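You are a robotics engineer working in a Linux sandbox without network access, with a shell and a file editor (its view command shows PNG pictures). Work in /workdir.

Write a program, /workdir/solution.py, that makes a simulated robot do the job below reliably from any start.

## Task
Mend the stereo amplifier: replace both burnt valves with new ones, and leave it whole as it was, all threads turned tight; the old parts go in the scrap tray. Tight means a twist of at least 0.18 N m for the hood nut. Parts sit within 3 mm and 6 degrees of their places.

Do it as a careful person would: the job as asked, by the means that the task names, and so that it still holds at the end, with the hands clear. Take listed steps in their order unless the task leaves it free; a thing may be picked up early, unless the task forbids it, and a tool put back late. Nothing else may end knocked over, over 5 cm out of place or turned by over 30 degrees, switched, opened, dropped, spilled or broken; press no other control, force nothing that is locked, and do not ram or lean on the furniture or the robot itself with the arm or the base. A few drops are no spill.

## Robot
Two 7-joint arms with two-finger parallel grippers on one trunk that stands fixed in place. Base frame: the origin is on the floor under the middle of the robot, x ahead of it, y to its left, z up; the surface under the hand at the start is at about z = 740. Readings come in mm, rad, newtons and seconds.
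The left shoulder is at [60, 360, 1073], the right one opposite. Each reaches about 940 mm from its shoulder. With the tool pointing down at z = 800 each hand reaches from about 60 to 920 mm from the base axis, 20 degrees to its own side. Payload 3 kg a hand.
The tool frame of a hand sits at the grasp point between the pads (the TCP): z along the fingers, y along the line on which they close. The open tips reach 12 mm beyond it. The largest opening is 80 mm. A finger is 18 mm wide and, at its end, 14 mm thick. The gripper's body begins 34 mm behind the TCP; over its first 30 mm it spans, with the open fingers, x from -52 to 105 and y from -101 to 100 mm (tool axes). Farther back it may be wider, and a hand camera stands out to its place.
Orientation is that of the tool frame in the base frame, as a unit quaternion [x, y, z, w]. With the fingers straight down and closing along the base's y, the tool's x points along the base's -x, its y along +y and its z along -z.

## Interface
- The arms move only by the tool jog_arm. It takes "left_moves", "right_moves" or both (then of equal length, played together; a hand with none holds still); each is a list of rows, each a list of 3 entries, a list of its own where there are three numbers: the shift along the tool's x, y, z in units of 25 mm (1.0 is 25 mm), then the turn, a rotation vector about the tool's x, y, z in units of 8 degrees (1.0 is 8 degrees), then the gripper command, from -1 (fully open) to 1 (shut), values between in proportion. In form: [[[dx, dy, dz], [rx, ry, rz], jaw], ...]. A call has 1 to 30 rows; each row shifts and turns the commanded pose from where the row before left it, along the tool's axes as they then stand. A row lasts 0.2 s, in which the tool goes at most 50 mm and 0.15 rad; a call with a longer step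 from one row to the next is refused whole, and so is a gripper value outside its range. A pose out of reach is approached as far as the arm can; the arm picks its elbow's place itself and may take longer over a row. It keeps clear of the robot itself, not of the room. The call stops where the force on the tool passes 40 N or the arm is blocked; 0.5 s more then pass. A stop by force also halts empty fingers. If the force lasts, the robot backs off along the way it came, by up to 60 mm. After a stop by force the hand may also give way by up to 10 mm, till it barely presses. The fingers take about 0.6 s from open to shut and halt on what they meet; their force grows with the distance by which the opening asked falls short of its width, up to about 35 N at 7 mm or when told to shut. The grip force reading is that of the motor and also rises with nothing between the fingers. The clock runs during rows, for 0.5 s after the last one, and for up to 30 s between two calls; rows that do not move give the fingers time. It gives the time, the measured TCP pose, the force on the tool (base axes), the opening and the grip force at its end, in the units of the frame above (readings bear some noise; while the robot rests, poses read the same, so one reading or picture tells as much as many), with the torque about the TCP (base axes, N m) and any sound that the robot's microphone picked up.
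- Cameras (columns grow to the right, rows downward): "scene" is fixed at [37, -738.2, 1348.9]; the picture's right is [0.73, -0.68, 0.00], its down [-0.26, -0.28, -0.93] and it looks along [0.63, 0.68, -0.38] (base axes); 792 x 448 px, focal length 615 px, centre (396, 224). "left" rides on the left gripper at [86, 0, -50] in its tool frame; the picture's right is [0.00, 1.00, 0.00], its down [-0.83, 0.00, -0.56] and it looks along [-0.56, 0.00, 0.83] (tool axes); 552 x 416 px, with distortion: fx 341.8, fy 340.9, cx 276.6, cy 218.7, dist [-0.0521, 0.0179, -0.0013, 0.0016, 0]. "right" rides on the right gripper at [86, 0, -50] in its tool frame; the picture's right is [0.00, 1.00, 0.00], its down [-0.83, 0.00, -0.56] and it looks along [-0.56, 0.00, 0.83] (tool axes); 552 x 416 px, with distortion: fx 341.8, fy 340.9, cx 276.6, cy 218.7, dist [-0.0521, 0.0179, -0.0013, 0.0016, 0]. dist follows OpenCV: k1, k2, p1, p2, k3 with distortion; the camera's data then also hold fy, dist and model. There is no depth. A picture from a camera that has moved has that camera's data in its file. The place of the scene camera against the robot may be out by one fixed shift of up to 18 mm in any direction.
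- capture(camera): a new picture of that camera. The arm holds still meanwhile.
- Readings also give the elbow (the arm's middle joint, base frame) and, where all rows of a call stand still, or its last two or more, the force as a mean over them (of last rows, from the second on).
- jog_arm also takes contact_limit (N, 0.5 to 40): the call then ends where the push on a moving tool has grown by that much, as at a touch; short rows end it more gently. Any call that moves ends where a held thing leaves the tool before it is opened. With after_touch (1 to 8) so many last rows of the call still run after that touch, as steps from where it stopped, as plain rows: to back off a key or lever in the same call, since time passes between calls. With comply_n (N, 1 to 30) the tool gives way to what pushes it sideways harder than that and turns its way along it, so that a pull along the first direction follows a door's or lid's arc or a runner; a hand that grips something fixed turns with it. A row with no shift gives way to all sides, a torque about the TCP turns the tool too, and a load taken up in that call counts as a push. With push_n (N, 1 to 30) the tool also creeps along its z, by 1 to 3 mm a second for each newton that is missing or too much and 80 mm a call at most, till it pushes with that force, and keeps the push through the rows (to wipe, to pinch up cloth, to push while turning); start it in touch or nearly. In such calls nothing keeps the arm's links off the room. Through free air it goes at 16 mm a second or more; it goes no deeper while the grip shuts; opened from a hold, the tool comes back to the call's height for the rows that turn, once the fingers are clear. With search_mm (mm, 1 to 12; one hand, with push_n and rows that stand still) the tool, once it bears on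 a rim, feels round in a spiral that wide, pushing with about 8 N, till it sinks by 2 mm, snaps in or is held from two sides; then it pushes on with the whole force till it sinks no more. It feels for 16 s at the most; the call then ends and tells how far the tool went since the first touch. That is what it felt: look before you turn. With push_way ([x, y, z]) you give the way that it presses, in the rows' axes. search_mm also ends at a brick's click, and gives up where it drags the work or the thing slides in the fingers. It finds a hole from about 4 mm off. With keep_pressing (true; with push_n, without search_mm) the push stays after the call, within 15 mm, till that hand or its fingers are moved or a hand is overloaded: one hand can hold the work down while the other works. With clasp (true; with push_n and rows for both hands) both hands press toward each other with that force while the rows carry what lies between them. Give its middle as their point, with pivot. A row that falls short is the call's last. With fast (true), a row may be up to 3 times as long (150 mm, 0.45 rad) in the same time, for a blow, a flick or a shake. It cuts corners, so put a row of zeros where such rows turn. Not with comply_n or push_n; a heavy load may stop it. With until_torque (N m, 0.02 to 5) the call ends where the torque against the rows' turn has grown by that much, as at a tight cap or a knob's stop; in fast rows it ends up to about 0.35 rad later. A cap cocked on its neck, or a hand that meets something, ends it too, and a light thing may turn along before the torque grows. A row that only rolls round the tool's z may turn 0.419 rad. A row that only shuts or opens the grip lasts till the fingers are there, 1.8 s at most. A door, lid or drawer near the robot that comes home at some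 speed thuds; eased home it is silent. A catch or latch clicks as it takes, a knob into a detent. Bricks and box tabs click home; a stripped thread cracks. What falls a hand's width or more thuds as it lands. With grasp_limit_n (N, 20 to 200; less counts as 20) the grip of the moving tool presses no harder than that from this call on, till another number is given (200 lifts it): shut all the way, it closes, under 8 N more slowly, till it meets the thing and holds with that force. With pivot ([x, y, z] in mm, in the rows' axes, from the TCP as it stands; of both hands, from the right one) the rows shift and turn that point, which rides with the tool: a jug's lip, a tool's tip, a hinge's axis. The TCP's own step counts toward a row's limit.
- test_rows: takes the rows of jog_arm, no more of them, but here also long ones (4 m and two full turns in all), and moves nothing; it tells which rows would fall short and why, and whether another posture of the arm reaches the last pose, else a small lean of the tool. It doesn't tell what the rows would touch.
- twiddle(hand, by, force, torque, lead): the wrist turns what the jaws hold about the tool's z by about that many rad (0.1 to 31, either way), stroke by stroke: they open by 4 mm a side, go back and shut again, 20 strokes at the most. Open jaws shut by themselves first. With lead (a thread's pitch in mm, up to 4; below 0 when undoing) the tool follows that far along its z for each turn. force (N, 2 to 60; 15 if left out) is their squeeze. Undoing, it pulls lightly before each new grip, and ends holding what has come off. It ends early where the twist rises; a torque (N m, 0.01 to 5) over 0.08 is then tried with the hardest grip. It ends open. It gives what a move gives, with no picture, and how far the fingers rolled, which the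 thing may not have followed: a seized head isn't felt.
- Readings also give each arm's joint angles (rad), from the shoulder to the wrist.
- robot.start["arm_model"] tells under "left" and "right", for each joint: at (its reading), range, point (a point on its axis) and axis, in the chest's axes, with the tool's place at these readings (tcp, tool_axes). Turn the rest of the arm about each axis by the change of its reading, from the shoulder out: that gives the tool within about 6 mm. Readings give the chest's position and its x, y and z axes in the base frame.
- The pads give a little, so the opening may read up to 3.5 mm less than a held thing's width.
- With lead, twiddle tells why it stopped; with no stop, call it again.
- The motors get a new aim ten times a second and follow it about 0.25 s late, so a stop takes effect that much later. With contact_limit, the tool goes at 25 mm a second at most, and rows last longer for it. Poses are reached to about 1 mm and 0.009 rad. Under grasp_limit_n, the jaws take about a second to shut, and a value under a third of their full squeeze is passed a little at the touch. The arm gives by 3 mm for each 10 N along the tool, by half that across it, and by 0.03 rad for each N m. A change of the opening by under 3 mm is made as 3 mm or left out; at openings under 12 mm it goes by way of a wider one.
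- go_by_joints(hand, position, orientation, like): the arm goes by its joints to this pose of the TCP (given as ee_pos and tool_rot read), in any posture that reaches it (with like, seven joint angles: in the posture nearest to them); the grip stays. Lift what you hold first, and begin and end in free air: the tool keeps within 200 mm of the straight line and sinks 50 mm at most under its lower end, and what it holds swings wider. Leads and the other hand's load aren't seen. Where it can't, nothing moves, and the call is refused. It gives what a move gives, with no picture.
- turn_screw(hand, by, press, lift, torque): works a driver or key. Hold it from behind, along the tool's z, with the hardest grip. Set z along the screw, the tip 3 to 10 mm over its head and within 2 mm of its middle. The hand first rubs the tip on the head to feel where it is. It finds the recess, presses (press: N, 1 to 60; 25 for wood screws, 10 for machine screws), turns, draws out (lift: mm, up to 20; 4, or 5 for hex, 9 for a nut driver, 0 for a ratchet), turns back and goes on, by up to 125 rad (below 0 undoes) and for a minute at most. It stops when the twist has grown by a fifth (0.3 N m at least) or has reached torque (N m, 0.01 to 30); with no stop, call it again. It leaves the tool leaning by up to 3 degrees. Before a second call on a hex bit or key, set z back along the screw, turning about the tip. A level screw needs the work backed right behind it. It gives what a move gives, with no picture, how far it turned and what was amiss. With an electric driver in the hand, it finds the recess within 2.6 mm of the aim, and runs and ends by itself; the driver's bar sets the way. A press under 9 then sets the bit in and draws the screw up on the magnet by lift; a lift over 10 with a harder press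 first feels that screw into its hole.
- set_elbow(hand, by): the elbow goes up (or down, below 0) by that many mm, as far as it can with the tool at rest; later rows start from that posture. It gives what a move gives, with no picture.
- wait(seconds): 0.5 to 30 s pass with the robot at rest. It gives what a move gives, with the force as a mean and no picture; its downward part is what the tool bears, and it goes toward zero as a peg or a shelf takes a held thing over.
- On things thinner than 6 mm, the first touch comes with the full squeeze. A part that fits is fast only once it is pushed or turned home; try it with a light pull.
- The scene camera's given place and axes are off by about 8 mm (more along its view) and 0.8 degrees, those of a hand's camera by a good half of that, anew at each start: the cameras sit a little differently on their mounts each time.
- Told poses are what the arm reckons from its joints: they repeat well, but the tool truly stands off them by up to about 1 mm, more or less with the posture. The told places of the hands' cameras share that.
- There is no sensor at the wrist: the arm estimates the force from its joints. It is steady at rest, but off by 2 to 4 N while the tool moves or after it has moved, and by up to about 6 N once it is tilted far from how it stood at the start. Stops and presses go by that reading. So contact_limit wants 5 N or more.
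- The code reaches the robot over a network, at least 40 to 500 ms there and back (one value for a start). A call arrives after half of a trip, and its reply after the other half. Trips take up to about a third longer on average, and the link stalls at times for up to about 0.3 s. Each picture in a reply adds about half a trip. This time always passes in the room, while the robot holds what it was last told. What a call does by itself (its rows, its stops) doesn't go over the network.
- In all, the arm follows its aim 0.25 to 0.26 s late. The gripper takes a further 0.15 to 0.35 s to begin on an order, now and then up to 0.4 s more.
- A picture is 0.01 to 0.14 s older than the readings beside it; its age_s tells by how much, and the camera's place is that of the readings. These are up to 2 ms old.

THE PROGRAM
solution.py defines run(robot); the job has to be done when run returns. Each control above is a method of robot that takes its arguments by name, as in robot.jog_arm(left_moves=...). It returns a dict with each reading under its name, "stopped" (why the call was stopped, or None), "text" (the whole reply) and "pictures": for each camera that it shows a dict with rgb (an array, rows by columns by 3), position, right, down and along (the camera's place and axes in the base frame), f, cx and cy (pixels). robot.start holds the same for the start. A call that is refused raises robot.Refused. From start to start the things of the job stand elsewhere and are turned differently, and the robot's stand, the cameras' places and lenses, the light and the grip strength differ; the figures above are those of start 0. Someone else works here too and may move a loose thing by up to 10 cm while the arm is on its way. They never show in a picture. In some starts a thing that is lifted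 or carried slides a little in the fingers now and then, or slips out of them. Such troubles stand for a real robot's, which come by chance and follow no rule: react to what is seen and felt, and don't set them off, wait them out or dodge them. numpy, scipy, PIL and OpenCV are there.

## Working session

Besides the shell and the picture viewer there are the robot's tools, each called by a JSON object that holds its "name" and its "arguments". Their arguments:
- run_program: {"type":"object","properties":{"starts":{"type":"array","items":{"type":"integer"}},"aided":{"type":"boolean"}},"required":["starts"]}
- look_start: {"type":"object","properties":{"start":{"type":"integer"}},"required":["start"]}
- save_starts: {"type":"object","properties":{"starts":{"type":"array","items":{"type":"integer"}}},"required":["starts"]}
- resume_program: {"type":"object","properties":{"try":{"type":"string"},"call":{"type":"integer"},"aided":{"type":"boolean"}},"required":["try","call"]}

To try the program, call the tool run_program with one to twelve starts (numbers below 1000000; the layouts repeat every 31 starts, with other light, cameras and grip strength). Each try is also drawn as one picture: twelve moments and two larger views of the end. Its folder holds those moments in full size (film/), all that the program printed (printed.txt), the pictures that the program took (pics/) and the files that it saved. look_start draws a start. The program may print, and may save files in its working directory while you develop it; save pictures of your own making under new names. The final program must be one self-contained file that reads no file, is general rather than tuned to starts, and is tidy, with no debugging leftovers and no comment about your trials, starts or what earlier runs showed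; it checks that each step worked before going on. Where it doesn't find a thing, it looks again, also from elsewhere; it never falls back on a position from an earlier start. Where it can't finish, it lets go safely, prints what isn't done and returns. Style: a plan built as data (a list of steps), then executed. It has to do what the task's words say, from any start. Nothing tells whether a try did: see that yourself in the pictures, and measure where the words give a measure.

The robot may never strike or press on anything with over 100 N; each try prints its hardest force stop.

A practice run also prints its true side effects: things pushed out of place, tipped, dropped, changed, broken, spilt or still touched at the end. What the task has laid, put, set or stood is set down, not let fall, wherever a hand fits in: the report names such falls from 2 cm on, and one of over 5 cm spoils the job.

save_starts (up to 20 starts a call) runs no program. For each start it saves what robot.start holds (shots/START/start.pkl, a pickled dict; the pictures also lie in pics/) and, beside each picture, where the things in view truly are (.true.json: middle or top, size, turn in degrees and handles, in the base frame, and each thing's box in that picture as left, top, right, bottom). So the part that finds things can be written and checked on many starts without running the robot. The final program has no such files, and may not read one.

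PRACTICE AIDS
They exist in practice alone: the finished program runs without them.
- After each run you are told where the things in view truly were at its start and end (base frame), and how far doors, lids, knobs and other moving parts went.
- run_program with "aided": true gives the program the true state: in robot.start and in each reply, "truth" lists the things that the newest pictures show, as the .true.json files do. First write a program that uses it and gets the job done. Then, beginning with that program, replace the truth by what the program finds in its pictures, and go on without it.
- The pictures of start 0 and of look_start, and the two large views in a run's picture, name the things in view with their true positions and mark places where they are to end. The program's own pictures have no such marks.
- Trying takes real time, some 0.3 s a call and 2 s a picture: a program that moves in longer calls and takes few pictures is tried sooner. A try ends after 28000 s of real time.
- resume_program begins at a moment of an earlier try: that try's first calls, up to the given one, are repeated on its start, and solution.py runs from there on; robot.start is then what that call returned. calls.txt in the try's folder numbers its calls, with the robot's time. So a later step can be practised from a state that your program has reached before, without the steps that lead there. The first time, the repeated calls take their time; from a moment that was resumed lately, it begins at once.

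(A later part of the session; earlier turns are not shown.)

```bash
cd /workdir && cat parts/40_hand.py parts/45_plan.py
```

```text
# ---------------------------------------------------------------- hands

PITCH = 1.0                                   # mm, of the hood nut's thread
WIDEST = 71                                   # mm of opening: so the fingers still fit into the hood's two holes


class Trouble(Exception):
    """A step went otherwise than meant."""


class Hand:
    def __init__(self, robot, name):
        self.robot, self.name, start = robot, name, robot.start
        self.chain = Chain(start["arm_model"][name], Pose(start["chest position"], np.transpose(start["chest axes"])))
        self.berth = Pose((330, 480 * np.sign(self.chain.shoulder[1]), 1230), DOWN)
        self.bias = np.zeros(3)                  # makes the told places of this hand's camera agree with the other's
        self.offset = np.zeros(3)                # makes the tool's readings agree with its camera's places
        self.load = self.hold = None             # the held thing, and the grasp that holds it
        self.snags = []                          # poses that the hand could not get to
        self.note(start)
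        self.aim, self.opening, self.parked, self.calibrated = self.pose, WIDEST, False, False
        self.mount = seat([View(start["pictures"][name], opening=self.width)])

    def note(self, reply):
        """Takes in the readings of a reply; gives the reason why its call was stopped."""
        self.reply, stopped = reply, reply.get("stopped") or ""
        self.pose = Pose(self.offset + reply[self.name + "_ee_pos"],
                         Rotation.from_quat(reply[self.name + "_tool_rot"]).as_matrix())
        self.width, self.joints = reply[self.name + "_width"], np.array(reply[self.name + "_joint angles"])
        if self.load:
            self.load.pose = self.pose @ self.hold.tool.inverse()
            if "left the tool" in stopped or self.width < self.hold.width - 8:
                thing, self.load, self.aim = self.load, None, self.pose
                thing.known = False
                raise Trouble(f"the {thing.kind.name} slipped out of the fingers")
        return stopped

    def rows(self, poses):
        steps = [a.inverse() @ b for a, b in zip([self.aim] + poses, poses)]
        return {self.name + "_moves": [[list(s.p / 25), list(np.degrees(Rotation.from_matrix(s.R).as_rotvec()) / 8),
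                                        float(1 - min(self.opening, WIDEST) / 40)] for s in steps]}

    def follow(self, poses, **options):
        """Jogs through the poses; gives the reason if the arm was stopped or fell short."""
        self.parked = False
        for part in (poses[n:n + 30] for n in range(0, len(poses), 30)):
            stopped = self.note(self.robot.jog_arm(**self.rows(part), **options))
            shift, twist = apart(part[-1], self.pose)
            self.aim = self.pose if stopped or shift > 1.5 or twist > 0.8 else part[-1]
            if stopped or "push_n" not in options and (shift > 8 or twist > 4):
                if "blocked" in stopped or not stopped:
                    self.snags.append(poses[-1])
                return stopped or "the arm fell short"
        return ""

    def lift_elbow(self):
        """Brings the elbow back up, where the planning takes it to be, if it has drifted to one side."""
        shoulder, elbow, wrist = self.chain.forward(self.joints[None])[2][0, [0, 3, 5]]
        if abs((elbow - shoulder) @ unit(np.cross(wrist - shoulder, Z))) > 80:
            self.note(self.robot.set_elbow(hand=self.name, by=200))

    def reaches(self, poses):
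        """Asks the robot whether its arm would follow these poses."""
        few = poses[::-1][::len(poses) // 30 + 1][::-1]
        return "every row is in reach" in self.robot.test_rows(**self.rows(few))["text"]

    def move(self, goal, step, **options):
        return self.follow(sweep(self.aim, goal, step), **options)

    def grip(self, opening):
        self.opening = opening
        self.follow([self.aim])

    def let_go(self, opening):
        self.load = None
        self.grip(opening)

    def press(self, force, search):
        """Presses straight down, feeling round for the hole; tells whether a snap was heard."""
        self.follow([self.aim] * 5, push_n=force, search_mm=search, push_way=list(-self.aim.R[2]))
        self.aim = self.pose
        return "snap" in self.reply.get("heard", "")

    def twiddle(self, nut, by, **options):
        """Turns the nut down its thread (up, below 0) and notes how far it went; gives the reason for a stop."""
        self.load = None
        stopped = self.note(self.robot.twiddle(hand=self.name, by=by, force=25, lead=PITCH * np.sign(by), **options))
        self.aim, self.opening = self.pose, 0 if self.width < 30 else self.width
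        nut.pose = nut.pose.shifted(-self.reply.get("fingers rolled", 0) / (2 * np.pi) * PITCH * Z)
        return stopped

    def look(self):
        self.follow([self.aim] * 3)
        picture = self.robot.capture(camera=self.name)["pictures"][self.name]
        view = View(picture, self.mount, self.width, self.bias)
        self.correct(view.tool.p - self.pose.p)
        return view

    def correct(self, by):
        self.offset, self.aim = self.offset + by, self.aim.shifted(by)
        self.note(self.reply)

    def postures(self, poses, things):
        """For each pose: the joint angles, and how far the middle of the links stays from the things (0: no reach)."""
        q, reached, links = self.chain.solve(poses)
        return q, reached * gap(links, things, 100.0).min(1)

    def ease(self, poses, things):
        """For each pose, the cost of the arm's posture there; infinite if out of reach or too near the things."""
        q, room = self.postures(poses, things)
        wound = abs(q[:, 6] - self.chain.neutral) / self.chain.play
        cost = (4 * np.maximum(0.45 - q[:, 5], 0) * (0.5 + abs(q[:, 4])) + 3 * np.maximum(1.0 - q[:, 3], 0)
                + 0.3 * q[:, 4] ** 2 + 0.1 * wound ** 2 + 9 * np.maximum(wound - 0.75, 0) + (100 - room) / 15)
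        for snag in self.snags:
            cost += [4 * (np.linalg.norm(a(Z * -150) - snag(Z * -150)) < 50) for a in poses]
        return np.where((room > 76) & (wound < 0.9), cost, np.inf)

    def route(self, stops, things):
        """Straight legs through the stops, each rolled the way round that the last joint allows; or None."""
        poses, wound = [], self.joints[6] - self.chain.neutral
        for a, b in (leg for leg in zip(stops, stops[1:]) if max(apart(*leg)) > 0.01 or len(stops) == 2):
            short = roll_between(a, b)
            for roll in (short, short - np.sign(short) * 2 * np.pi):
                leg = sweep(a, b, 30, roll)
                q, room = self.postures([a] + leg, things)
                q[:, 6] = np.unwrap(np.r_[wound, q[:, 6] - self.chain.neutral])[1:]
                if (room[1:].min() > 68 and abs(np.diff(q, axis=0)).max() < 0.6
                        and abs(q[:, 6]).max() < max(0.95 * self.chain.play, abs(q[0, 6]) + 0.1)):
                    break
            else:
                return None
            poses, wound = poses + leg + [b] * int(apart(a, b)[0] > 45), q[-1, 6]
        return poses


# ---------------------------------------------------------------- planning grips

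Grasp = namedtuple("Grasp", "tool width cost")             # tool: its pose in the thing's frame
Stance = namedtuple("Stance", "cost goal grasp tool")      # the thing's pose, and the tool's that holds it there
Plan = namedtuple("Plan", "cost hand pick place")
Stroke = namedtuple("Stroke", "cost hand start end")       # of the shut fingertips, to push a thing along
USUAL, FIRM, MAKESHIFT = range(3)                          # ranks of grasps
MAT_HEIGHT = 748
STAND_OFF = 55                                             # mm from which a hand comes in along its fingers
OUTPOSTS = vec((108, 0, -50), (-52, 0, -47), *product((-21, 21), (-93, 93), [-34]))     # the gripper's corners
LIFT = 44                                                  # mm at which things are carried: just over the tray's rim


def bulk(opening, load):
    """Points on the gripper and on its load, which is given in the tool's frame."""
    return np.vstack([gripper(round(opening)).skin] + ([load.pose(load.kind.skin)] if load else []))


def clearance(poses, things, opening, load=None, most=6.0):
    """For each pose, the least gap between the things and the gripper with its load."""
    points = bulk(opening, load)
    margin = 3.0 * (points[:, 2] < -34.5)                  # the body's points lie farther apart than the fingers'
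    gaps = (gap(placed(points[::17], poses), things, most + 3) - margin[::17]).min(1)
    free, spikes = np.flatnonzero(gaps > -3), np.vstack([t.pose(t.kind.spikes) for t in things] + [-100 * Z])
    for part in (free[n:n + 100] for n in range(0, len(free), 100)):
        some = [poses[i] for i in part]
        pricks = gap(placed(spikes, [a.inverse() for a in some]), [Thing(gripper(round(opening)), Pose())], most)
        gaps[part] = np.minimum((gap(placed(points, some), things, most + 3) - margin).min(1), pricks.min(1))
    return gaps


def detours(start, goal, centre):
    """Lists of stops from start to goal: straight, then ever higher, drawn in toward the centre, and upright."""
    yield [start, goal]
    for upright, inward, height in product((False, True), (0, 0.5, 1), (120, 170, 220, 280, 340)):
        up, over = (a.shifted(max(MAT_HEIGHT + height - a.p[2], 0) * (Z + inward * unit((centre - a.p) * (1, 1, 0))))
                    for a in (start, goal))
        yield [start, up, *[swung(a, a.p, -Z) for a in (up, over) if upright], over, goal]


def lowest(spots, shapes, things):
    """For each spot and each shape (points about the spot): how low the spot may be, with the shape clear of things."""
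    def cells(points):
        return tuple(np.moveaxis(np.clip(points[..., :2] / 4 + 400, 0, 799).astype(int), -1, 0))

    skyline, points = np.zeros((800, 800)), np.vstack([t.pose(t.kind.skin) for t in things])
    np.maximum.at(skyline, cells(points), points[:, 2] + 14)
    skyline = cv2.dilate(skyline, cv2.getStructuringElement(cv2.MORPH_ELLIPSE, (7, 7)))
    return np.stack([(skyline[cells(spots[..., None, :] + shape)] - shape[:, 2]).max(-1) for shape in shapes], -1)


def cheapest_path(tolls, first, last):
    """The cells of a grid, from neighbour to neighbour, whose tolls sum to the least."""
    costs = np.full(tolls.shape, np.inf)
    costs[last] = 0
    for _ in range(2 * sum(tolls.shape)):
        costs = np.minimum(costs, minimum_filter(costs, 3) + tolls)
    path, cells = [first], np.moveaxis(np.indices(tolls.shape), 0, -1)
    while path[-1] != last:
        near = tuple(slice(max(n - 1, 0), n + 2) for n in path[-1])
        path.append(tuple(cells[near].reshape(-1, tolls.ndim)[costs[near].argmin()]))
    return path


def lowered(hand, poses, load, things, hazard):
    """Stops for the move that the poses make, on the way that keeps the load low and the hazard small."""
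    start, goal, points = poses[0], poses[-1], bulk(hand.width, load)
    turns = np.array([a.R for a, b in zip(poses, poses[1:]) if apart(a, b)[1] > 0.01] + [goal.R])
    aside = np.arange(-112, 113, 14)[:, None]
    spots = np.linspace(start.p, goal.p, 2 + int(apart(start, goal)[0] / 26))[:, None]
    spots = spots + aside * unit(np.cross(Z, goal.p - start.p) + 1e-6 * X)
    heights = np.maximum(lowest(spots, [points @ R.T for R in turns], things), min(start.p[2], goal.p[2]))

    def pose(cell, height):
        return Pose((*spots[cell[:2]][:2], height), turns[cell[2]])

    strain = hand.ease([pose(*item) for item in np.ndenumerate(heights)], things).reshape(heights.shape)
    tolls = (((heights - MAT_HEIGHT) / 70) ** 2 + hazard(spots[:, :, None] + turns @ load.pose.p)
             + abs(aside) / 250 + np.minimum(strain, 20))
    path = cheapest_path(tolls, (0, len(aside) // 2, 0), (len(spots) - 1, len(aside) // 2, len(turns) - 1))
    z = maximum_filter1d([start.p[2], *(heights[cell] for cell in path), goal.p[2]], 3)[1:-1]
    z = np.minimum(np.maximum.accumulate(z), np.maximum.accumulate(z[::-1])[::-1])             # up once, down once
    return [start, *map(pose, path, z), goal]


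@cache
def grasps(kind, worst):
    """The ways to hold a kind of thing. A lean above zero puts the camera on the side of its foot."""
    if kind is HOOD:
        ways = [(side, lean, (0, y, -7), 0, 44, abs(y) / 15 + abs(lean) / 20, y == lean == 0, abs(y) < 30)
                for side in (90, -90) for lean in (-40, -20, 0, 20, 40) for y in (-48, -24, 0, 24, 48)]
    elif kind is NUT:
        ways = [(0, lean, (0, 0, 0), back, 26, (lean != 0) + abs(back - 7.5) / 3, lean == 0 and back == 7.5, False)
                for lean in (-160, -135, -90, -45, -20, 0, 20, 45, 90, 135, 160, 180) for back in (4, 7.5, 11)]
    else:
        ways = [(0, lean, (0, 0, z), back, width, cost + back ** 2 / 45 + 4 * (back > 13) + 1.5 * (abs(lean) < 20),
                 (lean, z, back) == (45, 14, 7), -20 < lean < 70 and z > 0 and back < 8)
                for lean in (-120, -105, -90, -75, -60, -15, 0, 15, 30, 45, 55, 65, 75, 90, 105, 120, 135)
                for z, width, cost in ((-20, 32, 0.3), (6, 28, 0), (14, 28, 0.15), (22, 28, 0.5), (30, 28, 1.2))
                for back in (0, 4, 7, 10, 13, 16, 18)]
    found = [Grasp(Pose(p, turn(Z, side) @ turn(Y, -lean) @ DOWN) @ Pose((0, 0, -back)), width, cost)
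             for side, lean, p, back, width, cost, usual, firm in ways if (usual, usual or firm, True)[worst]]
    found = [g for g in found if clearance([g.tool], [Thing(kind, Pose())], g.width + 3)[0] > 0.8]
    if kind is HOOD and worst == MAKESHIFT:                # with a finger in each of its holes
        found += [Grasp(Pose(z * Z, turn(Z, side) @ DOWN), 56, 3 + z / 5) for side in (0, 180) for z in (-6, 0, 4)]
    return found


def sift(hand, poses, things):
    """The cost of the arm's posture at each pose; infinite where the gripper plainly runs into something."""
    costs = np.where(gap(placed(gripper(30).skin[::11], poses), things, 1.0).min(1) > 0, 0, np.inf)
    free = np.flatnonzero(costs == 0)
    if len(free):
        costs[free] = hand.ease([poses[i] for i in free], things)
    return costs


def crowding(hand, poses, widths, things):
    """The cost of coming in to each pose along the fingers and of leaving it straight up; infinite if blocked."""
    sight = gap(placed(line(CAMERA.p, 0.2 * CAMERA.p, 6), poses), things, 13.0).min(1)
    costs = 0.2 * (13 - sight)                             # for what stands between the camera and the fingers
    for back, up in ((0, 0), (20, 0), (STAND_OFF, 0), (0, STAND_OFF)):
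        for width in set(widths[np.isfinite(costs)]):
            free = np.flatnonzero(np.isfinite(costs) & (widths == width))
            moved = [poses[i].shifted(up * Z - back * poses[i].axis) for i in free]
            gaps = clearance(moved, things, width + 5)
            costs[free] += np.where(gaps > 0.3, 0.2 * np.maximum(4 - gaps, 0) ** 2 * (back + up == 0), np.inf)
            if back + up == STAND_OFF:
                costs[free] += 0.2 * hand.ease(moved, things)
    return costs


def stances(hand, kind, goals, ways, things, limit=25):
    """Yields, cheapest first, how the hand can hold a thing at the goals (pose, cost), once per goal and grasp."""
    if not goals or not ways:
        return
    p, R = np.array([a.p for a, _ in goals]), np.array([a.R for a, _ in goals])
    if kind.turned:
        R = facing(p, R, p + vec(1, 0, 1000))
    R = R[:, None] @ np.array([turn(Z, a) for a in np.arange(0, 360, 7.5 if kind.turned else 360)])
    ups = np.einsum("isk,jkl->isjl", R[:, :, 2], np.array([g.tool.R for g in ways]))       # z in the tool's axes
    heights = p[:, 2, None, None] + R[:, :, 2] @ np.array([g.tool.p for g in ways]).T
    _, side, ahead = np.moveaxis(ups, -1, 0)
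    fits = (ahead < -0.2) & (abs(side) < 0.5)
    fits[fits] = heights[fits] + (ups[fits] @ OUTPOSTS.T).min(1) > MAT_HEIGHT - 6
    goal, spin, way = np.nonzero(fits)
    costs = (vec(*(cost for _, cost in goals))[goal] + vec(*(g.cost for g in ways))[way]
             + 4 * abs(side[fits]) + 1.5 * (1 + ahead[fits]) ** 2)
    widths, stage = vec(*(g.width for g in ways))[way], np.zeros(len(costs), int)
    while len(costs) and costs.min() < limit:
        first = costs.argmin()
        batch = np.flatnonzero((stage == stage[first]) & (costs < limit))
        batch = batch[np.argsort(costs[batch], kind="stable")][:(1000, 60, 1)[stage[first]]]
        poses = [Pose(p[goal[k]], R[goal[k], spin[k]]) @ ways[way[k]].tool for k in batch]
        if stage[first] == 2:
            yield Stance(costs[first], goals[goal[first]][0], ways[way[first]], poses[0])
            costs[(goal == goal[first]) & (way == way[first])] = np.inf
        else:
            costs[batch] += crowding(hand, poses, widths[batch], things) if stage[first] else sift(hand, poses, things)
            stage[batch] += 1


def plan_move(hand, thing, goals, ways, things, limit=25):
    """The cheapest way for the hand to take the thing and bring it to one of the goals; or None."""
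    picks = {s.grasp.tool: s for s in islice(stances(hand, thing.kind, [(thing.pose, 0)], ways, things, limit), 40)}
    ways = [s.grasp._replace(cost=s.cost) for s in picks.values()]
    for place in stances(hand, thing.kind, goals, ways, things, limit):
        return Plan(place.cost, hand, picks[place.grasp.tool], place)
    return None


def plan_halts(hand, kind, halts, goals, rank, things):
    """Those halts (pose, cost) from which a grasp of that rank brings a thing on to a goal, with the whole cost."""
    ways = [s.grasp._replace(cost=s.cost) for s in islice(stances(hand, kind, goals, grasps(kind, rank), things), 10)]
    return [(s.goal, s.cost) for s in islice(stances(hand, kind, halts, ways, things), 40)]


def at_rest(thing, grounds, eye):
    """Yields poses in which a valve or the nut would rest on the grounds, and look from the eye much as it does."""
    level, sight = unit(thing.pose.axis * (1, 1, 0) + 1e-9), unit(thing.pose.p - eye)
    ways = [(Z, 8), (-Z, 8), (level, 13)] if thing.kind is NUT else [(Z, 30), (unit(level - 0.035 * Z), 15.5)]
    for (axis, height), floor in product(ways, tops(thing.pose.p[None], grounds)[:, 2]):
        depth = (floor + height - thing.pose.p[2]) / min(sight[2], -0.1)
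        if abs(depth) < 18 and axis @ thing.pose.axis > (0.85 if thing.kind is NUT else 0.94):
            yield swung(thing.pose, thing.pose.p + depth * sight, axis)


def borne(thing, things):
    """Whether the things bear it as it stands, without its being sunk in them."""
    points = thing.pose(thing.kind.skin)
    gaps = gap(points, things, 5.0)
    feet = (points - thing.pose.p)[gaps < 3.5]
    return len(feet) > 0 and (feet @ circle(1, 0, 8).T).max(0).min() > -8 and np.mean(gaps < -4) < 0.1


def plan_nudge(hand, thing, bench, things):
    """The cheapest level stroke that pushes the thing to where it has more room and is still borne; or None."""
    points = thing.pose(thing.kind.skin)
    floor, walls, strokes = points[:, 2].min(), [t for t in things if t is not bench], []
    points = points[points[:, 2] > floor + 4]
    attitudes = [(abs(lean) / 60, bench.pose.R @ turn(Z, yaw) @ DOWN @ turn(Y, lean))
                 for yaw in range(0, 360, 90) for lean in range(-45, 46, 15)]
    for heading, length in product(range(0, 360, 10), (30, 50, 75, 100)):
        way, aside, _ = (bench.pose.R @ turn(Z, heading)).T
        gaps = gap(points + np.linspace(0, length, 6)[:, None, None] * way, walls)
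        gain, moved = gaps[-1].mean() - gaps[0].mean(), Thing(thing.kind, thing.pose.shifted((length + 15) * way))
        if gain > 1 and gaps.min() > min(gaps[0].min(), 3) - 1 and borne(moved, things):
            rear = vec(*points[points @ way < np.min(points @ way) + 3, :2].mean(0), floor + 22)
            for (cost, R), off in product(attitudes, (-5, 0, 5)):
                start = Pose(rear - 22 * way + off * aside, R)
                cost += length / 50 - gain / 3 + abs(off) / 8
                strokes.append(Stroke(cost, hand, start, start.shifted((length + 8) * way)))
    if not strokes:
        return None
    costs, _, starts, ends = zip(*strokes)
    costs = costs + sift(hand, starts, things) + sift(hand, ends, things)
    for i in np.argsort(costs)[:min(300, np.isfinite(costs).sum())]:
        way_in, way_out = ([pose @ Pose(-back * Z) for back in (0, 20, STAND_OFF)] for pose in (starts[i], ends[i]))
        if (clearance(way_in, things + [thing], 3).min() > 2
                and clearance(sweep(starts[i], ends[i], 15) + way_out, things, 3).min() > 2):
            return strokes[i]._replace(cost=costs[i])
    return None


def free_places(thing, bench, things, shoulders, tilt):
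    """Poses (with costs) in which to let go of the thing on the mat, so tilted; the roomy and near ones cheapest."""
    kind = thing.kind
    attitudes = [turn(Z, bench.pose.yaw + a) @ turn(X, tilt) for a in range(0, 360, 20 if tilt else 45)]
    attitudes = attitudes[:1] if kind.turned and not tilt else attitudes
    spots = bench.pose(area(-128, 128, -376, 376, -np.min(kind.skin @ attitudes[0][2]), 16))
    poses = [Pose(p, R) for p in spots for R in attitudes]
    points = placed(kind.skin[::len(kind.skin) // 25], poses)
    room = gap(points, [t for t in things if t is not bench], 60.0).min(1)
    room = np.minimum(room, 10 + (BENCH.high - abs(bench.pose.inverse()(points)))[..., :2].min((1, 2)))

    def away(point):
        return np.repeat(np.linalg.norm((spots - point)[:, :2], axis=1), len(attitudes))

    near, far = np.sort([away(shoulder) for shoulder in shoulders], 0)
    costs = (60 - room) ** 2 / 800 + away(thing.pose.p) / 400 + np.maximum(near - 690, 0) / 35
    for valve in (t for t in things if t.kind is NEW and not tilt):        # leave room for handling the valves,
        costs += np.maximum(1 - away(valve.pose.p) / 300, 0) + (far < 860)         # and for passing them on
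    return [(poses[i], costs[i]) for i in np.flatnonzero(room > 17)]


def toppled(pose, tilt):
    """A lying valve raised about its spigot's tip, till its axis is that many degrees from upright."""
    tip = pose((0, 0, NEW.low[2])) - 12 * Z * min((92 - tilt) / 20, 1)
    axis = unit(pose.axis * (1, 1, 0)) * np.sin(np.radians(tilt)) + Z * np.cos(np.radians(tilt))
    return swung(pose, tip - axis * NEW.low[2], axis)


def tray_places(tray, things):
    """Poses (with costs) in which to let go of a valve in the tray: flat if the hand fits in, and to one side."""
    poses = [tray.pose @ Pose((x, y, 20), turn(Z, a) @ turn(Y, 92))
             for x in range(-36, 37, 12) for y in range(-48, 49, 12) for a in range(0, 360, 90)]
    walls = gap(placed(BURNT.skin, [a.shifted(12 * Z) for a in poses]), [tray], 8.0).min(1)
    others = gap(placed(BURNT.skin, poses), [t for t in things if t.kind is BURNT], 20.0).min(1)
    aside = vec(*(np.linalg.norm(np.cross(a.p - tray.pose.p, a.axis)[2]) for a in poses))
    costs = np.where(others > 2, (20 - others) / 20, 4 - others / 4) + (8 - walls) / 8 + (48 - aside) / 40
    return [(toppled(poses[i], tilt), costs[i] + (92 - tilt) / 15)
            for i in np.flatnonzero(walls > 5) for tilt in (92, 78, 64, 50)]
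```

```bash
cd /workdir && cat parts/10_geom.py parts/25_kinds.py; ls runs | tail -15; ls runs/034_start173 | head -50; ls dev
```

```text
"""Mends the stereo amplifier: nut and hood off, burnt valves into the scrap tray, new valves in, hood and nut on.

Each kind of thing has a model of its shape and colours, which is fitted to the pictures. Grips, resting places and
ways are chosen from what has been seen. PLAN, at the end, lists the steps; a step that goes wrong is tried anew after
the hands have been freed and what went astray has been found. Lengths are in mm and turns in degrees, unless noted.
"""
from collections import namedtuple
from functools import cache, cached_property
from itertools import islice, product

import cv2
import numpy as np
from scipy.ndimage import maximum_filter1d, minimum_filter
from scipy.spatial.transform import Rotation


# ---------------------------------------------------------------- geometry

X, Y, Z = np.eye(3)
DOWN = np.diag([-1.0, 1.0, -1.0])          # fingers down, closing along y


def vec(*values):
    return np.array(values, float)


def unit(v):
    return v / np.linalg.norm(v, axis=-1, keepdims=True)


def turn(axis, degrees):
    return Rotation.from_rotvec(np.radians(degrees) * np.asarray(axis, float)).as_matrix()


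def swing(a, b):
    """Rotation vector of the shortest turn from direction a to direction b."""
    axis = np.cross(a, b)
    size = np.linalg.norm(axis)
    return axis / size * np.arctan2(size, np.dot(a, b)) if size > 1e-9 else np.zeros(3)


class Pose:
    """A place p (mm) and axes R (columns)."""

    def __init__(self, p=(0, 0, 0), R=np.eye(3)):
        self.p, self.R = np.array(p, float), np.array(R, float)

    def __matmul__(self, other):
        return Pose(self.p + self.R @ other.p, self.R @ other.R)

    def __call__(self, points):
        return np.asarray(points, float) @ self.R.T + self.p

    def inverse(self):
        R = np.linalg.inv(self.R)
        return Pose(-R @ self.p, R)

    def shifted(self, by):
        return Pose(self.p + by, self.R)

    def nudged(self, six):
        """Shifted (mm) and turned (degrees) along its own axes."""
        return self @ Pose(six[:3], cv2.Rodrigues(np.radians(six[3:6]))[0])

    @property
    def yaw(self):
        return np.degrees(np.arctan2(self.R[1, 0], self.R[0, 0]))

    @property
    def axis(self):
        return self.R[:, 2]


def apart(a, b):
    """How far two poses differ, in mm and in degrees."""
    return np.linalg.norm(a.p - b.p), np.degrees(Rotation.from_matrix(a.R.T @ b.R).magnitude())


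def swung(pose, p, axis):
    """The pose brought to p, with its z swung the shortest way onto the axis."""
    return Pose(p, cv2.Rodrigues(swing(pose.axis, axis))[0] @ pose.R)


def roll_between(a, b):
    """The roll about the tool's z (rad) that is left when a's z has been swung onto b's."""
    rest = swung(a, a.p, b.axis).R.T @ b.R
    return np.arctan2(rest[1, 0], rest[0, 0])


def sweep(a, b, step, roll=None, turn_step=0.14):
    """Poses on the straight way from a to b, b included; roll picks the way round."""
    tip = swing(a.axis, b.axis)
    roll = roll_between(a, b) if roll is None else roll
    count = max(1, int(np.ceil(max(np.linalg.norm(b.p - a.p) / step,
                                   np.hypot(np.linalg.norm(tip), roll) / turn_step))))
    return [Pose(a.p + t * (b.p - a.p), cv2.Rodrigues(t * tip)[0] @ a.R @ cv2.Rodrigues(t * roll * Z)[0])
            for t in np.arange(1, count + 1) / count]


class Chain:
    """Kinematics of one arm, for many poses at a time."""

    REST = vec(0, 0.2, 0, 1.9, 0, 1.1, 0)

    def __init__(self, model, chest):
        self.at, self.limits = np.array(model["at"]), np.array(model["range"])
        self.points, self.axes = chest(model["point"]), unit(np.array(model["axis"]) @ chest.R.T)
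        self.tool = chest @ Pose(model["tcp"], Rotation.from_matrix(np.array(model["tool_axes"]).T).as_matrix())
        self.shoulder = self.points[0]
        self.neutral, self.play = self.limits[6].mean(), np.ptp(self.limits[6]) / 2       # of the last joint
        self.sense = np.sign(self.axes[6] @ self.tool.axis)      # of the last joint, per roll of the tool
        self.inward = -np.sign(self.axes[5, 1] * self.shoulder[1])       # the forearm bulges on that side of the wrist
        self.cross = [np.cross(np.eye(3), a) for a in self.axes]

    def forward(self, q):
        R, t = np.tile(np.eye(3), (len(q), 1, 1)), np.zeros((len(q), 3))
        points, axes = [], []
        for point, axis, K, a in zip(self.points, self.axes, self.cross, (q - self.at).T):
            points.append(R @ point + t)
            axes.append(R @ axis)
            R = R @ (np.eye(3) + np.sin(a)[:, None, None] * K + (1 - np.cos(a))[:, None, None] * (K @ K))
            t = points[-1] - R @ point
        return R @ self.tool.p + t, R @ self.tool.R, np.stack(points, 1), np.stack(axes, 1)

    def solve(self, poses):
        """For each pose: joint angles, reachability with room to spare, and points in the middle of the links."""
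        p, R = np.array([a.p for a in poses]), np.array([a.R for a in poses])
        rest = np.tile(self.REST, (len(p), 1))
        way = p - 200 * R[:, :, 2] - self.shoulder
        rest[:, 0] = 0.6 * np.arctan2(way[:, 1], way[:, 0]) * self.axes[0, 2]
        q = rest.copy()
        for i in range(30):
            here, axes_here, points, axes = self.forward(q)
            roll = np.arctan2(np.sum(axes_here[:, :, 1] * R[:, :, 0], 1), np.sum(axes_here[:, :, 0] * R[:, :, 0], 1))
            error = np.hstack([(p - here) / 400, np.cross(axes_here[:, :, 2], R[:, :, 2])])
            J = np.concatenate([np.cross(axes, here[:, None] - points) / 400, axes], 2)[:, :6]
            J[:, :, 3:] -= np.sum(J[:, :, 3:] * axes_here[:, None, :, 2], 2, keepdims=True) * axes_here[:, None, :, 2]
            pull = (rest - q)[:, :6] * vec(0.3, 0, 0.3, 0, 0.1, 0) * (i < 24)
            error_left = error - np.einsum("nij,ni->nj", J, pull)
            push = np.linalg.solve(J.transpose(0, 2, 1) @ J + 2e-3 * np.eye(6), error_left[..., None])
            q[:, :6] = np.clip(q[:, :6] + np.clip((J @ push)[..., 0] + pull, -0.35, 0.35),
                               self.limits[:6, 0] + 0.08, self.limits[:6, 1] - 0.08)
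            q[:, 3] = np.maximum(q[:, 3], 0.68)
            q[:, 6] += self.sense * roll
        q[:, 6] = (q[:, 6] - self.neutral + np.pi) % (2 * np.pi) - np.pi + self.neutral
        wrist, forearm, aside = points[:, 5], points[:, 3] - points[:, 5], self.inward * axes[:, 5]
        links = [points[:, 6] - 107 * R[:, :, 2], wrist + 75 * aside, wrist + 0.25 * forearm + 45 * aside]
        links += [wrist + t * forearm for t in (0, 0.25, 0.5, 1)]
        return q, np.linalg.norm(error, axis=1) < 0.004, np.stack(links, 1)


@cache
def gripper(opening):
    half = opening / 2
    fingers = [block(-x, x, s * (half + y0), s * (half + y1), z0, z1) for s in (1, -1)
               for x, y0, y1, z0, z1 in ((6.5, 0, 14, 9, 12), (9, 0, 14, -8, 9),
                                         (9, 5, 20, -15, -8), (9, 9, 26, -34, -15))]
    body = [block(-21, 21, -101, 101, -48, -34, 8), block(-30, 30, -101, 101, -108, -48, 20),
            block(-52, -28, -16, 16, -80, -47), block(73, 108, -14, 14, -86, -50), block(30, 73, -6, 6, -99, -72),
            rod(46, -165, -108), block(-30, 30, 0, 88, -145, -108, 25)]
    edges = [ridge((xa, s * (half + ya), za), (xb, s * (half + yb), zb), X, spacing=1.2) for s in (1, -1)
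             for (xa, ya, za), (xb, yb, zb) in (((9, 9.3, -5), (9, 9.3, 8)), ((9, 14.2, -4), (9, 14.2, 8)),
                                                ((6.1, 3, 11.8), (6.1, 12, 11.8)), ((7, 7.9, -6.1), (-6, 7.9, -6.1)),
                                                ((-9, 1, -5.4), (-9, 7, -5.4)))]
    return Kind("gripper", fingers + body, edges)


def valve(name, *patches):
    out = circle(1, 0, 3, arc=100) @ turn(Y, 90).T
    tip = marks(3.7 * out - 40.3 * Z, np.cross(X, out), X, X)
    edges = (flanks(16, -29, -11) + flanks(3.85, -40, -31) + flanks(14.3, -7, 29, 6)
             + [ring(15.9, -30, -Z), ring(15.6, -10, Z), tip])
    return Kind(name, [rod(4, -44, -30), rod(16, -30, -10), rod(14, -10, 38), rod(9, 38, 44)], edges,
                [*patches, ("dark", 0.25, line((2, 0, -43), (2, 0, -35), 3), None)], turned=True)


def front(r, *heights):
    """Points on the side of a turned thing that faces the camera."""
    return np.vstack([circle(r, z, 4, arc=130) for z in heights])


def beside(r, z0, z1):
    return np.vstack([line((0, s * r, z0), (0, s * r, z1), 6) for s in (1, -1)])


NEW = valve("new valve", ("cream", 1, front(16, -26, -20, -14), X),
            ("cream", -0.6, np.vstack([beside(21, -28, -12), front(14, 0)]), None))
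BURNT = valve("burnt valve", ("soot", 1, front(14, -4, 6, 16, 26), X), ("soot", -0.6, beside(20, -6, 30), None),
              ("brown", 0.6, front(16, -25, -15), X), ("pale", 0.4, circle(6, 41, 5), None))
NUT = Kind("nut", [rod(13.3, -3, 8), rod(9, -8, -3)],
           flanks(13, -2, 7) + flanks(9, -7.5, -3.5, 2)
           + [ring(13.1, 8), ring(13.1, -3, -Z), ring(9, -8, -Z), ring(3, 8, hole=True), ring(2.9, -8, -Z, hole=True)],
           [("brass", 1, np.vstack([circle(8, 8, 8), circle(6, -8, 8), circle(13, 2, 4, arc=120)]), None),
            ("brass", -0.7, circle(21, 0, 2), None)], turned=True)
HOOD = Kind("hood", [block(-22, 22, -66, 66, -3, 0), block(-22, -19, -66, 66, -21, 0), block(19, 22, -66, 66, -21, 0)],
            frame(-22, 22, -66, 66, 0, 4)
            + [ring(r, 0, y=y, hole=True) for r, y in ((14.15, -42), (3.5, 0), (14.15, 42))]
            + [ridge((s * 22, -64, -21), (s * 22, 64, -21), s * X, -Z, 6) for s in (1, -1)],
            [("steel", 1, np.vstack([area(-20, 20, y, y + 8, 0, 8) for y in (-65, -25, 17, 57)]), None)])
AMP = Kind("amplifier",
           [block(-50, 120, -130, 130, 0, 48), block(-64, -50, -90, 2, 12, 36), rod(5.5, 48, 122), rod(3, 122, 138),
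            rod(18, 48, 56, y=-42), rod(18, 48, 56, y=42), rod(15, 48, 101, 87, -4),
            block(57, 113, 38, 112, 48, 111), block(59, 111, -105, -46, 48, 99)],
           frame(-50.2, 119.5, -129.3, 129.3, 47.7, 8, 8) + frame(72, 98, 38.5, 112, 111.3, 8)
           + frame(72, 98, -104.7, -46, 98.7, 8)
           + [ring(r, 56, y=y, hole=r < 5) for r in (18, 4.35) for y in (-42, 42)]
           + [ring(13, 100.3, x=87, y=-4), ring(5.5, 122, count=10)],
           [("green", 1, np.vstack([area(-48, -25, -125, 125, 48, 22), area(-25, 55, 75, 125, 48, 22),
                                    area(-25, 55, -75, -125, 48, 22), area(25, 55, -75, 75, 48, 22)]), Z),
            ("green", -1, border(-70, 140, -150, 150, 35, 30), None),
            ("green", -0.5, np.vstack([area(66, 104, 45, 105, 100, 15), area(66, 104, -100, -50, 90, 15)]), None),
            ("green", -0.3, area(-20, 20, -64, 64, 125, 15), None)])
TRAY = Kind("tray", [block(-60, 60, -75, 75, 0, 4)] + [block(s * 57, s * 60, -75, 75, 0, 35) for s in (1, -1)]
            + [block(-60, 60, s * 72, s * 75, 0, 35) for s in (1, -1)], frame(-57, 57, -72, 72, 35.2, 6, 10),
            [("red", 1, area(-60, 60, -75, 75, 25, 20), Z), ("red", -1, border(-72, 72, -87, 87, 20, 20), None)])
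HOLDER = Kind("holder", [block(-24, 24, -50, 50, 0, 20)],
              frame(-24, 24, -50, 50, 20, 5) + [ring(4.3, 20, y=y, hole=True, count=10) for y in (-28, 28)],
              [("wood", 1, area(-24, 24, -50, 50, 20, 14), Z), ("wood", -1, border(-34, 34, -60, 60, 12, 15), None)])
BENCH = Kind("bench", [block(-150, 150, -400, 400, -8, 0), block(-207, 595, -480, 530, -60, -8)],
             frame(-150, 150, -400, 400, 0, 15),
             [("grey", 1, border(-135, 135, -385, 385, 0, 40), Z),
              ("wood", 1, border(-168, 168, -418, 418, -8, 40), Z)])
SIDE_WALL = Kind("wall", [block(-65, 650, 526, 600, -8, 1200)])             # these two in the bench's frame
BACK = Kind("back of the bench", [block(370, 650, -480, 530, -8, 330)])
IDLE_ARM = Kind("idle arm", [block(-120, 120, -120, 120, -420, 20, 60)])
029_start154
030_start140
031_start142
032_start142
033_start142
034_start155
034_start161
034_start165
034_start170
034_start171
034_start173
034_start175
034_start179
034_start181
034_start183
a004.jpg
a005.jpg
a006.jpg
a007.jpg
a008.jpg
a009.jpg
a010.jpg
a011.jpg
a012.jpg
a013.jpg
a014.jpg
a015.jpg
a016.jpg
a017.jpg
a018.jpg
a019.jpg
a020.jpg
a021.jpg
a022.jpg
a023.jpg
a024.jpg
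a025.jpg
a026.jpg
a027.jpg
a028.jpg
a029.jpg
a030.jpg
a031.jpg
a032.jpg
a033.jpg
a034.jpg
a035.jpg
a036.jpg
a037.jpg
a038.jpg
calls.txt
film
film.png
log.txt
pics
printed.txt
solution.py
start.pkl
state045.pkl
state092.pkl
state117.pkl
state149.pkl
state182.pkl
state229.pkl
v001.pkl
base.py
brief.sh
c1.py
c2.py
c3.py
c4.py
c5.py
c6.py
cat.py
chaos.py
collect.py
e1.py
e10.py
e2.py
e3.py
e4.py
e5.py
e6.py
e7.py
e8.py
e9.py
ed.py
fit0.py
flip.py
h.py
lib.py
mem.py
mk.sh
mock.py
mont.py
mot.py
ms.sh
p1.py
p10.py
p11.py
p2.py
p3.py
p4.py
p5.py
p6.py
p7.py
p8.py
p9.py
paths.py
plug.py
q1.py
q2.py
stats.py
t1.py
t10.py
t11.py
t12.py
t2.py
t3.py
t4.py
t5.py
t6.py
t7.py
t8.py
t9.py
tl.py
u1.py
u2.py
u3.py
u4.py
u5.py
u6.py
v1.py
w1.py
w2.py
w3.py
w4.py
w5.py
wrap.py
```

```bash
cd /workdir && grep -n "STEP\|PRINT" runs/034_start173/log.txt; tail -60 runs/034_start173/log.txt | cut -c1-220; sed -n 225,260p runs/034_start173/calls.txt | cut -c1-160
```

```text
1:   0.0 STEP find the amplifier #0
11:  32.5 STEP look over the left end of the mat #22
35:  46.9 STEP look over the right end of the mat #32
47:  68.7 STEP find the scrap tray and the new valves #45
48:  68.7 STEP unscrew the hood nut and set it aside #45
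95: 323.0 STEP take off the hood and set it aside #92
120: 359.0 STEP put the right burnt valve in the scrap tray #117
155: 414.3 STEP put the left burnt valve in the scrap tray #149
192: 488.7 STEP plug a new valve into the right socket #182
244: 578.3 STEP plug a new valve into the left socket #229
256: 602.5 PRINT While trying to plug a new valve into the left socket: the new valve slipped out of the fingers.
268: 613.5 PRINT While trying to plug a new valve into the left socket: no grip on the new valve was found.
280: 630.1 PRINT While trying to plug a new valve into the left socket: no grip on the new valve was found.
292: 646.5 PRINT While trying to plug a new valve into the left socket: no grip on the new valve was found.
304: 662.9 PRINT While trying to plug a new valve into the left socket: no grip on the new valve was found.
305: 662.9 STEP let go and take the hands clear #277
307: 677.3 PRINT Not done: plug a new valve into the left socket; put the hood back on; screw the hood nut on tight; take the hands clear.
 595.0     settle 0.83 0.89/44 c 0.74 new valve [ 639.6 -309.9  764.8] tilt 92.0 dir -60 ERR [0.6 0.1 0.8] (true tilt 92 yaw -140.0)
 595.0     settle 0.83 0.89/44 c 0.74 new valve [ 639.6 -309.9  764.9] tilt 92.0 dir -60 ERR [0.6 0.1 0.9] (true tilt 92 yaw -140.0)
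 595.0    seen new valve [ 639.6 -309.9  764.9] tilt 92.0 dir -60 ERR [0.6 0.1 0.9] (true tilt 92 yaw -140.0) moved 2.3 mm 0.5 deg
 599.8    #238 jog_arm {'right_moves': 10, 'contact_limit': 8} [ 654.8 -334.9  770.5] F [-0.3  0.  -0.7] w 36.9 q [-0.2  0.7  0.3  1.9 -0.7  0.7 -1.5] | None |  
 599.8   approach -> True
 601.0   shut on 27.6
 602.5    #240 jog_arm {'right_moves': 5} [ 654.2 -335.2  813.7] F [-1.2 -2.4  0.3] w 0.0 q [-0.2  0.6  0.3  2.  -0.7  0.7 -1.5] | stopped in row 5 (right hand): the held thing left the tool; the commanded pose is now th
 602.5 PRINT While trying to plug a new valve into the left socket: the new valve slipped out of the fingers.
 603.7  FIND new valve [ 638.9 -310.3  808. ] tilt 91.9 dir -60 ERR [20.9 19.7 45. ] (true tilt 92 yaw -146.0)
 607.4   look 31 right #245 [ 668.8 -362.5 1001. ] axis [   0    0 -100] w 40.0 q [-0.5  0.3  0.5  1.9 -0.2  1.  -2. ]
 613.5   look 32 right #250 [ 578.4 -310.2 1001. ] axis [   0    0 -100] w 40.0 q [-0.3  0.   0.4  2.3  0.   0.9  0.1]
 613.5     settle 0.82 0.85/102 c 0.86 new valve [ 618.1 -329.1  763.2] tilt 92.0 dir -54 ERR [0.1 0.9 0.2] (true tilt 92 yaw -146.0)
 613.5     settle 0.82 0.85/102 c 0.86 new valve [ 618.1 -329.1  763.2] tilt 92.0 dir -54 ERR [0.1 0.9 0.2] (true tilt 92 yaw -146.0)
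 613.5     settle 0.66 0.68/109 c 0.86 new valve [ 594.9 -297.4  763.1] tilt 92.0 dir 127 ERR [-23.1  32.6   0.1] (true tilt 92 yaw -146.0)
 613.5     settle 0.81 0.84/102 c 0.86 new valve [ 618.1 -329.1  763.2] tilt 92.0 dir -54 ERR [0.1 0.9 0.2] (true tilt 92 yaw -146.0)
 613.5    sight 1.04 new valve [ 618.1 -329.1  763.2] tilt 92.0 dir -54 ERR [0.1 0.9 0.2] (true tilt 92 yaw -146.0)
 613.5    seen new valve [ 618.1 -329.1  763.2] tilt 92.0 dir -54 ERR [0.1 0.9 0.2] (true tilt 92 yaw -146.0) 
 613.5  move_over new valve None
 613.5  move_over new valve None
 613.5 PRINT While trying to plug a new valve into the left socket: no grip on the new valve was found.
 613.5  FIND new valve [ 618.1 -329.1  763.2] tilt 92.0 dir -54 ERR [0.1 0.9 0.2] (true tilt 92 yaw -146.0)
 624.1   look 33 right #254 [ 556.3 -329.4 1001.8] axis [   0    0 -100] w 40.0 q [-0.3 -0.1  0.4  2.3  0.   0.9  0. ]
 630.1   look 34 right #259 [ 648.3 -382.4 1002.2] axis [   0    0 -100] w 40.0 q [-0.5  0.2  0.5  2.  -0.1  1.  -2. ]
 630.1     settle 0.79 0.82/94 c 0.85 new valve [ 618.  -329.3  763.4] tilt 92.0 dir -54 ERR [0.  0.7 0.4] (true tilt 92 yaw -146.0)
 630.1     settle 0.79 0.82/94 c 0.85 new valve [ 618.  -329.3  763.4] tilt 92.0 dir -54 ERR [0.  0.7 0.4] (true tilt 92 yaw -146.0)
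 630.1     settle 0.79 0.82/94 c 0.85 new valve [ 618.  -329.3  763.3] tilt 92.0 dir -54 ERR [0.  0.7 0.3] (true tilt 92 yaw -146.0)
 630.1     settle 0.58 0.60/103 c 0.82 new valve [ 594.7 -297.6  763.4] tilt 92.0 dir 128 ERR [-23.3  32.4   0.4] (true tilt 92 yaw -146.0)
 630.1    sight 1.00 new valve [ 618.  -329.3  763.3] tilt 92.0 dir -54 ERR [0.  0.7 0.3] (true tilt 92 yaw -146.0)
 630.1    seen new valve [ 618.  -329.3  763.3] tilt 92.0 dir -54 ERR [0.  0.7 0.3] (true tilt 92 yaw -146.0) 
 630.1  move_over new valve None
 630.1  move_over new valve None
 630.1 PRINT While trying to plug a new valve into the left socket: no grip on the new valve was found.
 630.1  FIND new valve [ 618.  -329.3  763.3] tilt 92.0 dir -54 ERR [0.  0.7 0.3] (true tilt 92 yaw -146.0)
 640.4   look 35 right #263 [ 648.4 -382.1 1001.5] axis [   0    0 -100] w 40.0 q [-0.5  0.2  0.5  2.  -0.1  0.9 -2.1]
 646.5   look 36 right #268 [ 556.6 -329.8 1001.1] axis [   0    0 -100] w 40.0 q [-0.4 -0.1  0.4  2.3  0.   0.9  0. ]
 646.5     settle 0.83 0.85/94 c 0.85 new valve [ 618.3 -329.1  763.5] tilt 92.0 dir -54 ERR [0.3 0.9 0.5] (true tilt 92 yaw -146.0)
 646.5     settle 0.83 0.86/94 c 0.85 new valve [ 618.3 -329.1  763.5] tilt 92.0 dir -54 ERR [0.3 0.9 0.5] (true tilt 92 yaw -146.0)
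 646.5     settle 0.83 0.85/94 c 0.85 new valve [ 618.3 -329.   763.5] tilt 92.0 dir -54 ERR [0.3 1.  0.5] (true tilt 92 yaw -146.0)
 646.5     settle 0.83 0.86/94 c 0.85 new valve [ 618.3 -329.1  763.5] tilt 92.0 dir -54 ERR [0.3 0.9 0.5] (true tilt 92 yaw -146.0)
 646.5    sight 1.04 new valve [ 618.3 -329.1  763.5] tilt 92.0 dir -54 ERR [0.3 0.9 0.5] (true tilt 92 yaw -146.0)
 646.5    seen new valve [ 618.3 -329.1  763.5] tilt 92.0 dir -54 ERR [0.3 0.9 0.5] (true tilt 92 yaw -146.0) 
 646.5  move_over new valve None
 646.5  move_over new valve None
 646.5 PRINT While trying to plug a new valve into the left socket: no grip on the new valve was found.
 646.5  FIND new valve [ 618.3 -329.1  763.5] tilt 92.0 dir -54 ERR [0.3 0.9 0.5] (true tilt 92 yaw -146.0)
 656.9   look 37 right #272 [ 557.6 -328.8 1002.1] axis [   0    0 -100] w 40.0 q [-0.4 -0.1  0.4  2.3  0.   0.9  0. ]
 662.9   look 38 right #277 [ 648.9 -381.7 1002.6] axis [   0    0 -100] w 40.0 q [-0.5  0.2  0.5  2.  -0.1  0.9 -2.1]
 662.9     settle 0.81 0.84/94 c 0.85 new valve [ 617.6 -329.2  763.2] tilt 92.0 dir -55 ERR [-0.4  0.8  0.2] (true tilt 92 yaw -146.0)
 662.9     settle 0.81 0.84/94 c 0.85 new valve [ 617.6 -329.2  763.2] tilt 92.0 dir -55 ERR [-0.4  0.8  0.2] (true tilt 92 yaw -146.0)
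 662.9     settle 0.81 0.84/94 c 0.85 new valve [ 617.6 -329.2  763.2] tilt 92.0 dir -55 ERR [-0.4  0.8  0.2] (true tilt 92 yaw -146.0)
 662.9     settle 0.81 0.83/94 c 0.85 new valve [ 617.6 -329.2  763.2] tilt 92.0 dir -55 ERR [-0.4  0.8  0.2] (true tilt 92 yaw -146.0)
 662.9    sight 1.02 new valve [ 617.6 -329.2  763.2] tilt 92.0 dir -55 ERR [-0.4  0.8  0.2] (true tilt 92 yaw -146.0)
 662.9    seen new valve [ 617.6 -329.2  763.2] tilt 92.0 dir -55 ERR [-0.4  0.8  0.2] (true tilt 92 yaw -146.0) 
 662.9  move_over new valve None
 662.9  move_over new valve None
 662.9 PRINT While trying to plug a new valve into the left socket: no grip on the new valve was found.
 662.9 STEP let go and take the hands clear #277
 677.3    #281 set_elbow {'hand': 'right', 'by': 200} [ 330.3 -480.  1229.2] F [-0.1 -1.2 -2.3] w 40.0 q [-0.7 -0.8  0.2  2.4  0.1  1.6 -0.6] | None |  
 677.3 PRINT Not done: plug a new valve into the left socket; put the hood back on; screw the hood nut on tight; take the hands clear.
 677.3 maxrss 351
225 574.0 s jog_arm
226 575.2 s jog_arm
227 577.1 s jog_arm
228 578.3 s jog_arm
229 578.4 s capture
230 586.6 s test_rows
231 589.1 s jog_arm
232 591.5 s jog_arm
233 592.7 s jog_arm
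234 593.7 s jog_arm
235 595.0 s jog_arm
236 595.1 s capture
237 597.0 s jog_arm
238 599.8 s jog_arm
239 601.0 s jog_arm
240 602.5 s jog_arm
241 603.7 s jog_arm
242 604.0 s test_rows
243 606.2 s jog_arm
244 607.4 s jog_arm
245 607.6 s capture
246 607.8 s test_rows
247 610.2 s jog_arm
248 612.2 s jog_arm
249 613.5 s jog_arm
250 613.6 s capture
251 622.1 s test_rows
252 622.9 s jog_arm
253 624.1 s jog_arm
254 624.2 s capture
255 624.5 s test_rows
256 626.9 s jog_arm
257 628.9 s jog_arm
258 630.1 s jog_arm
259 630.2 s capture
260 638.4 s test_rows
```

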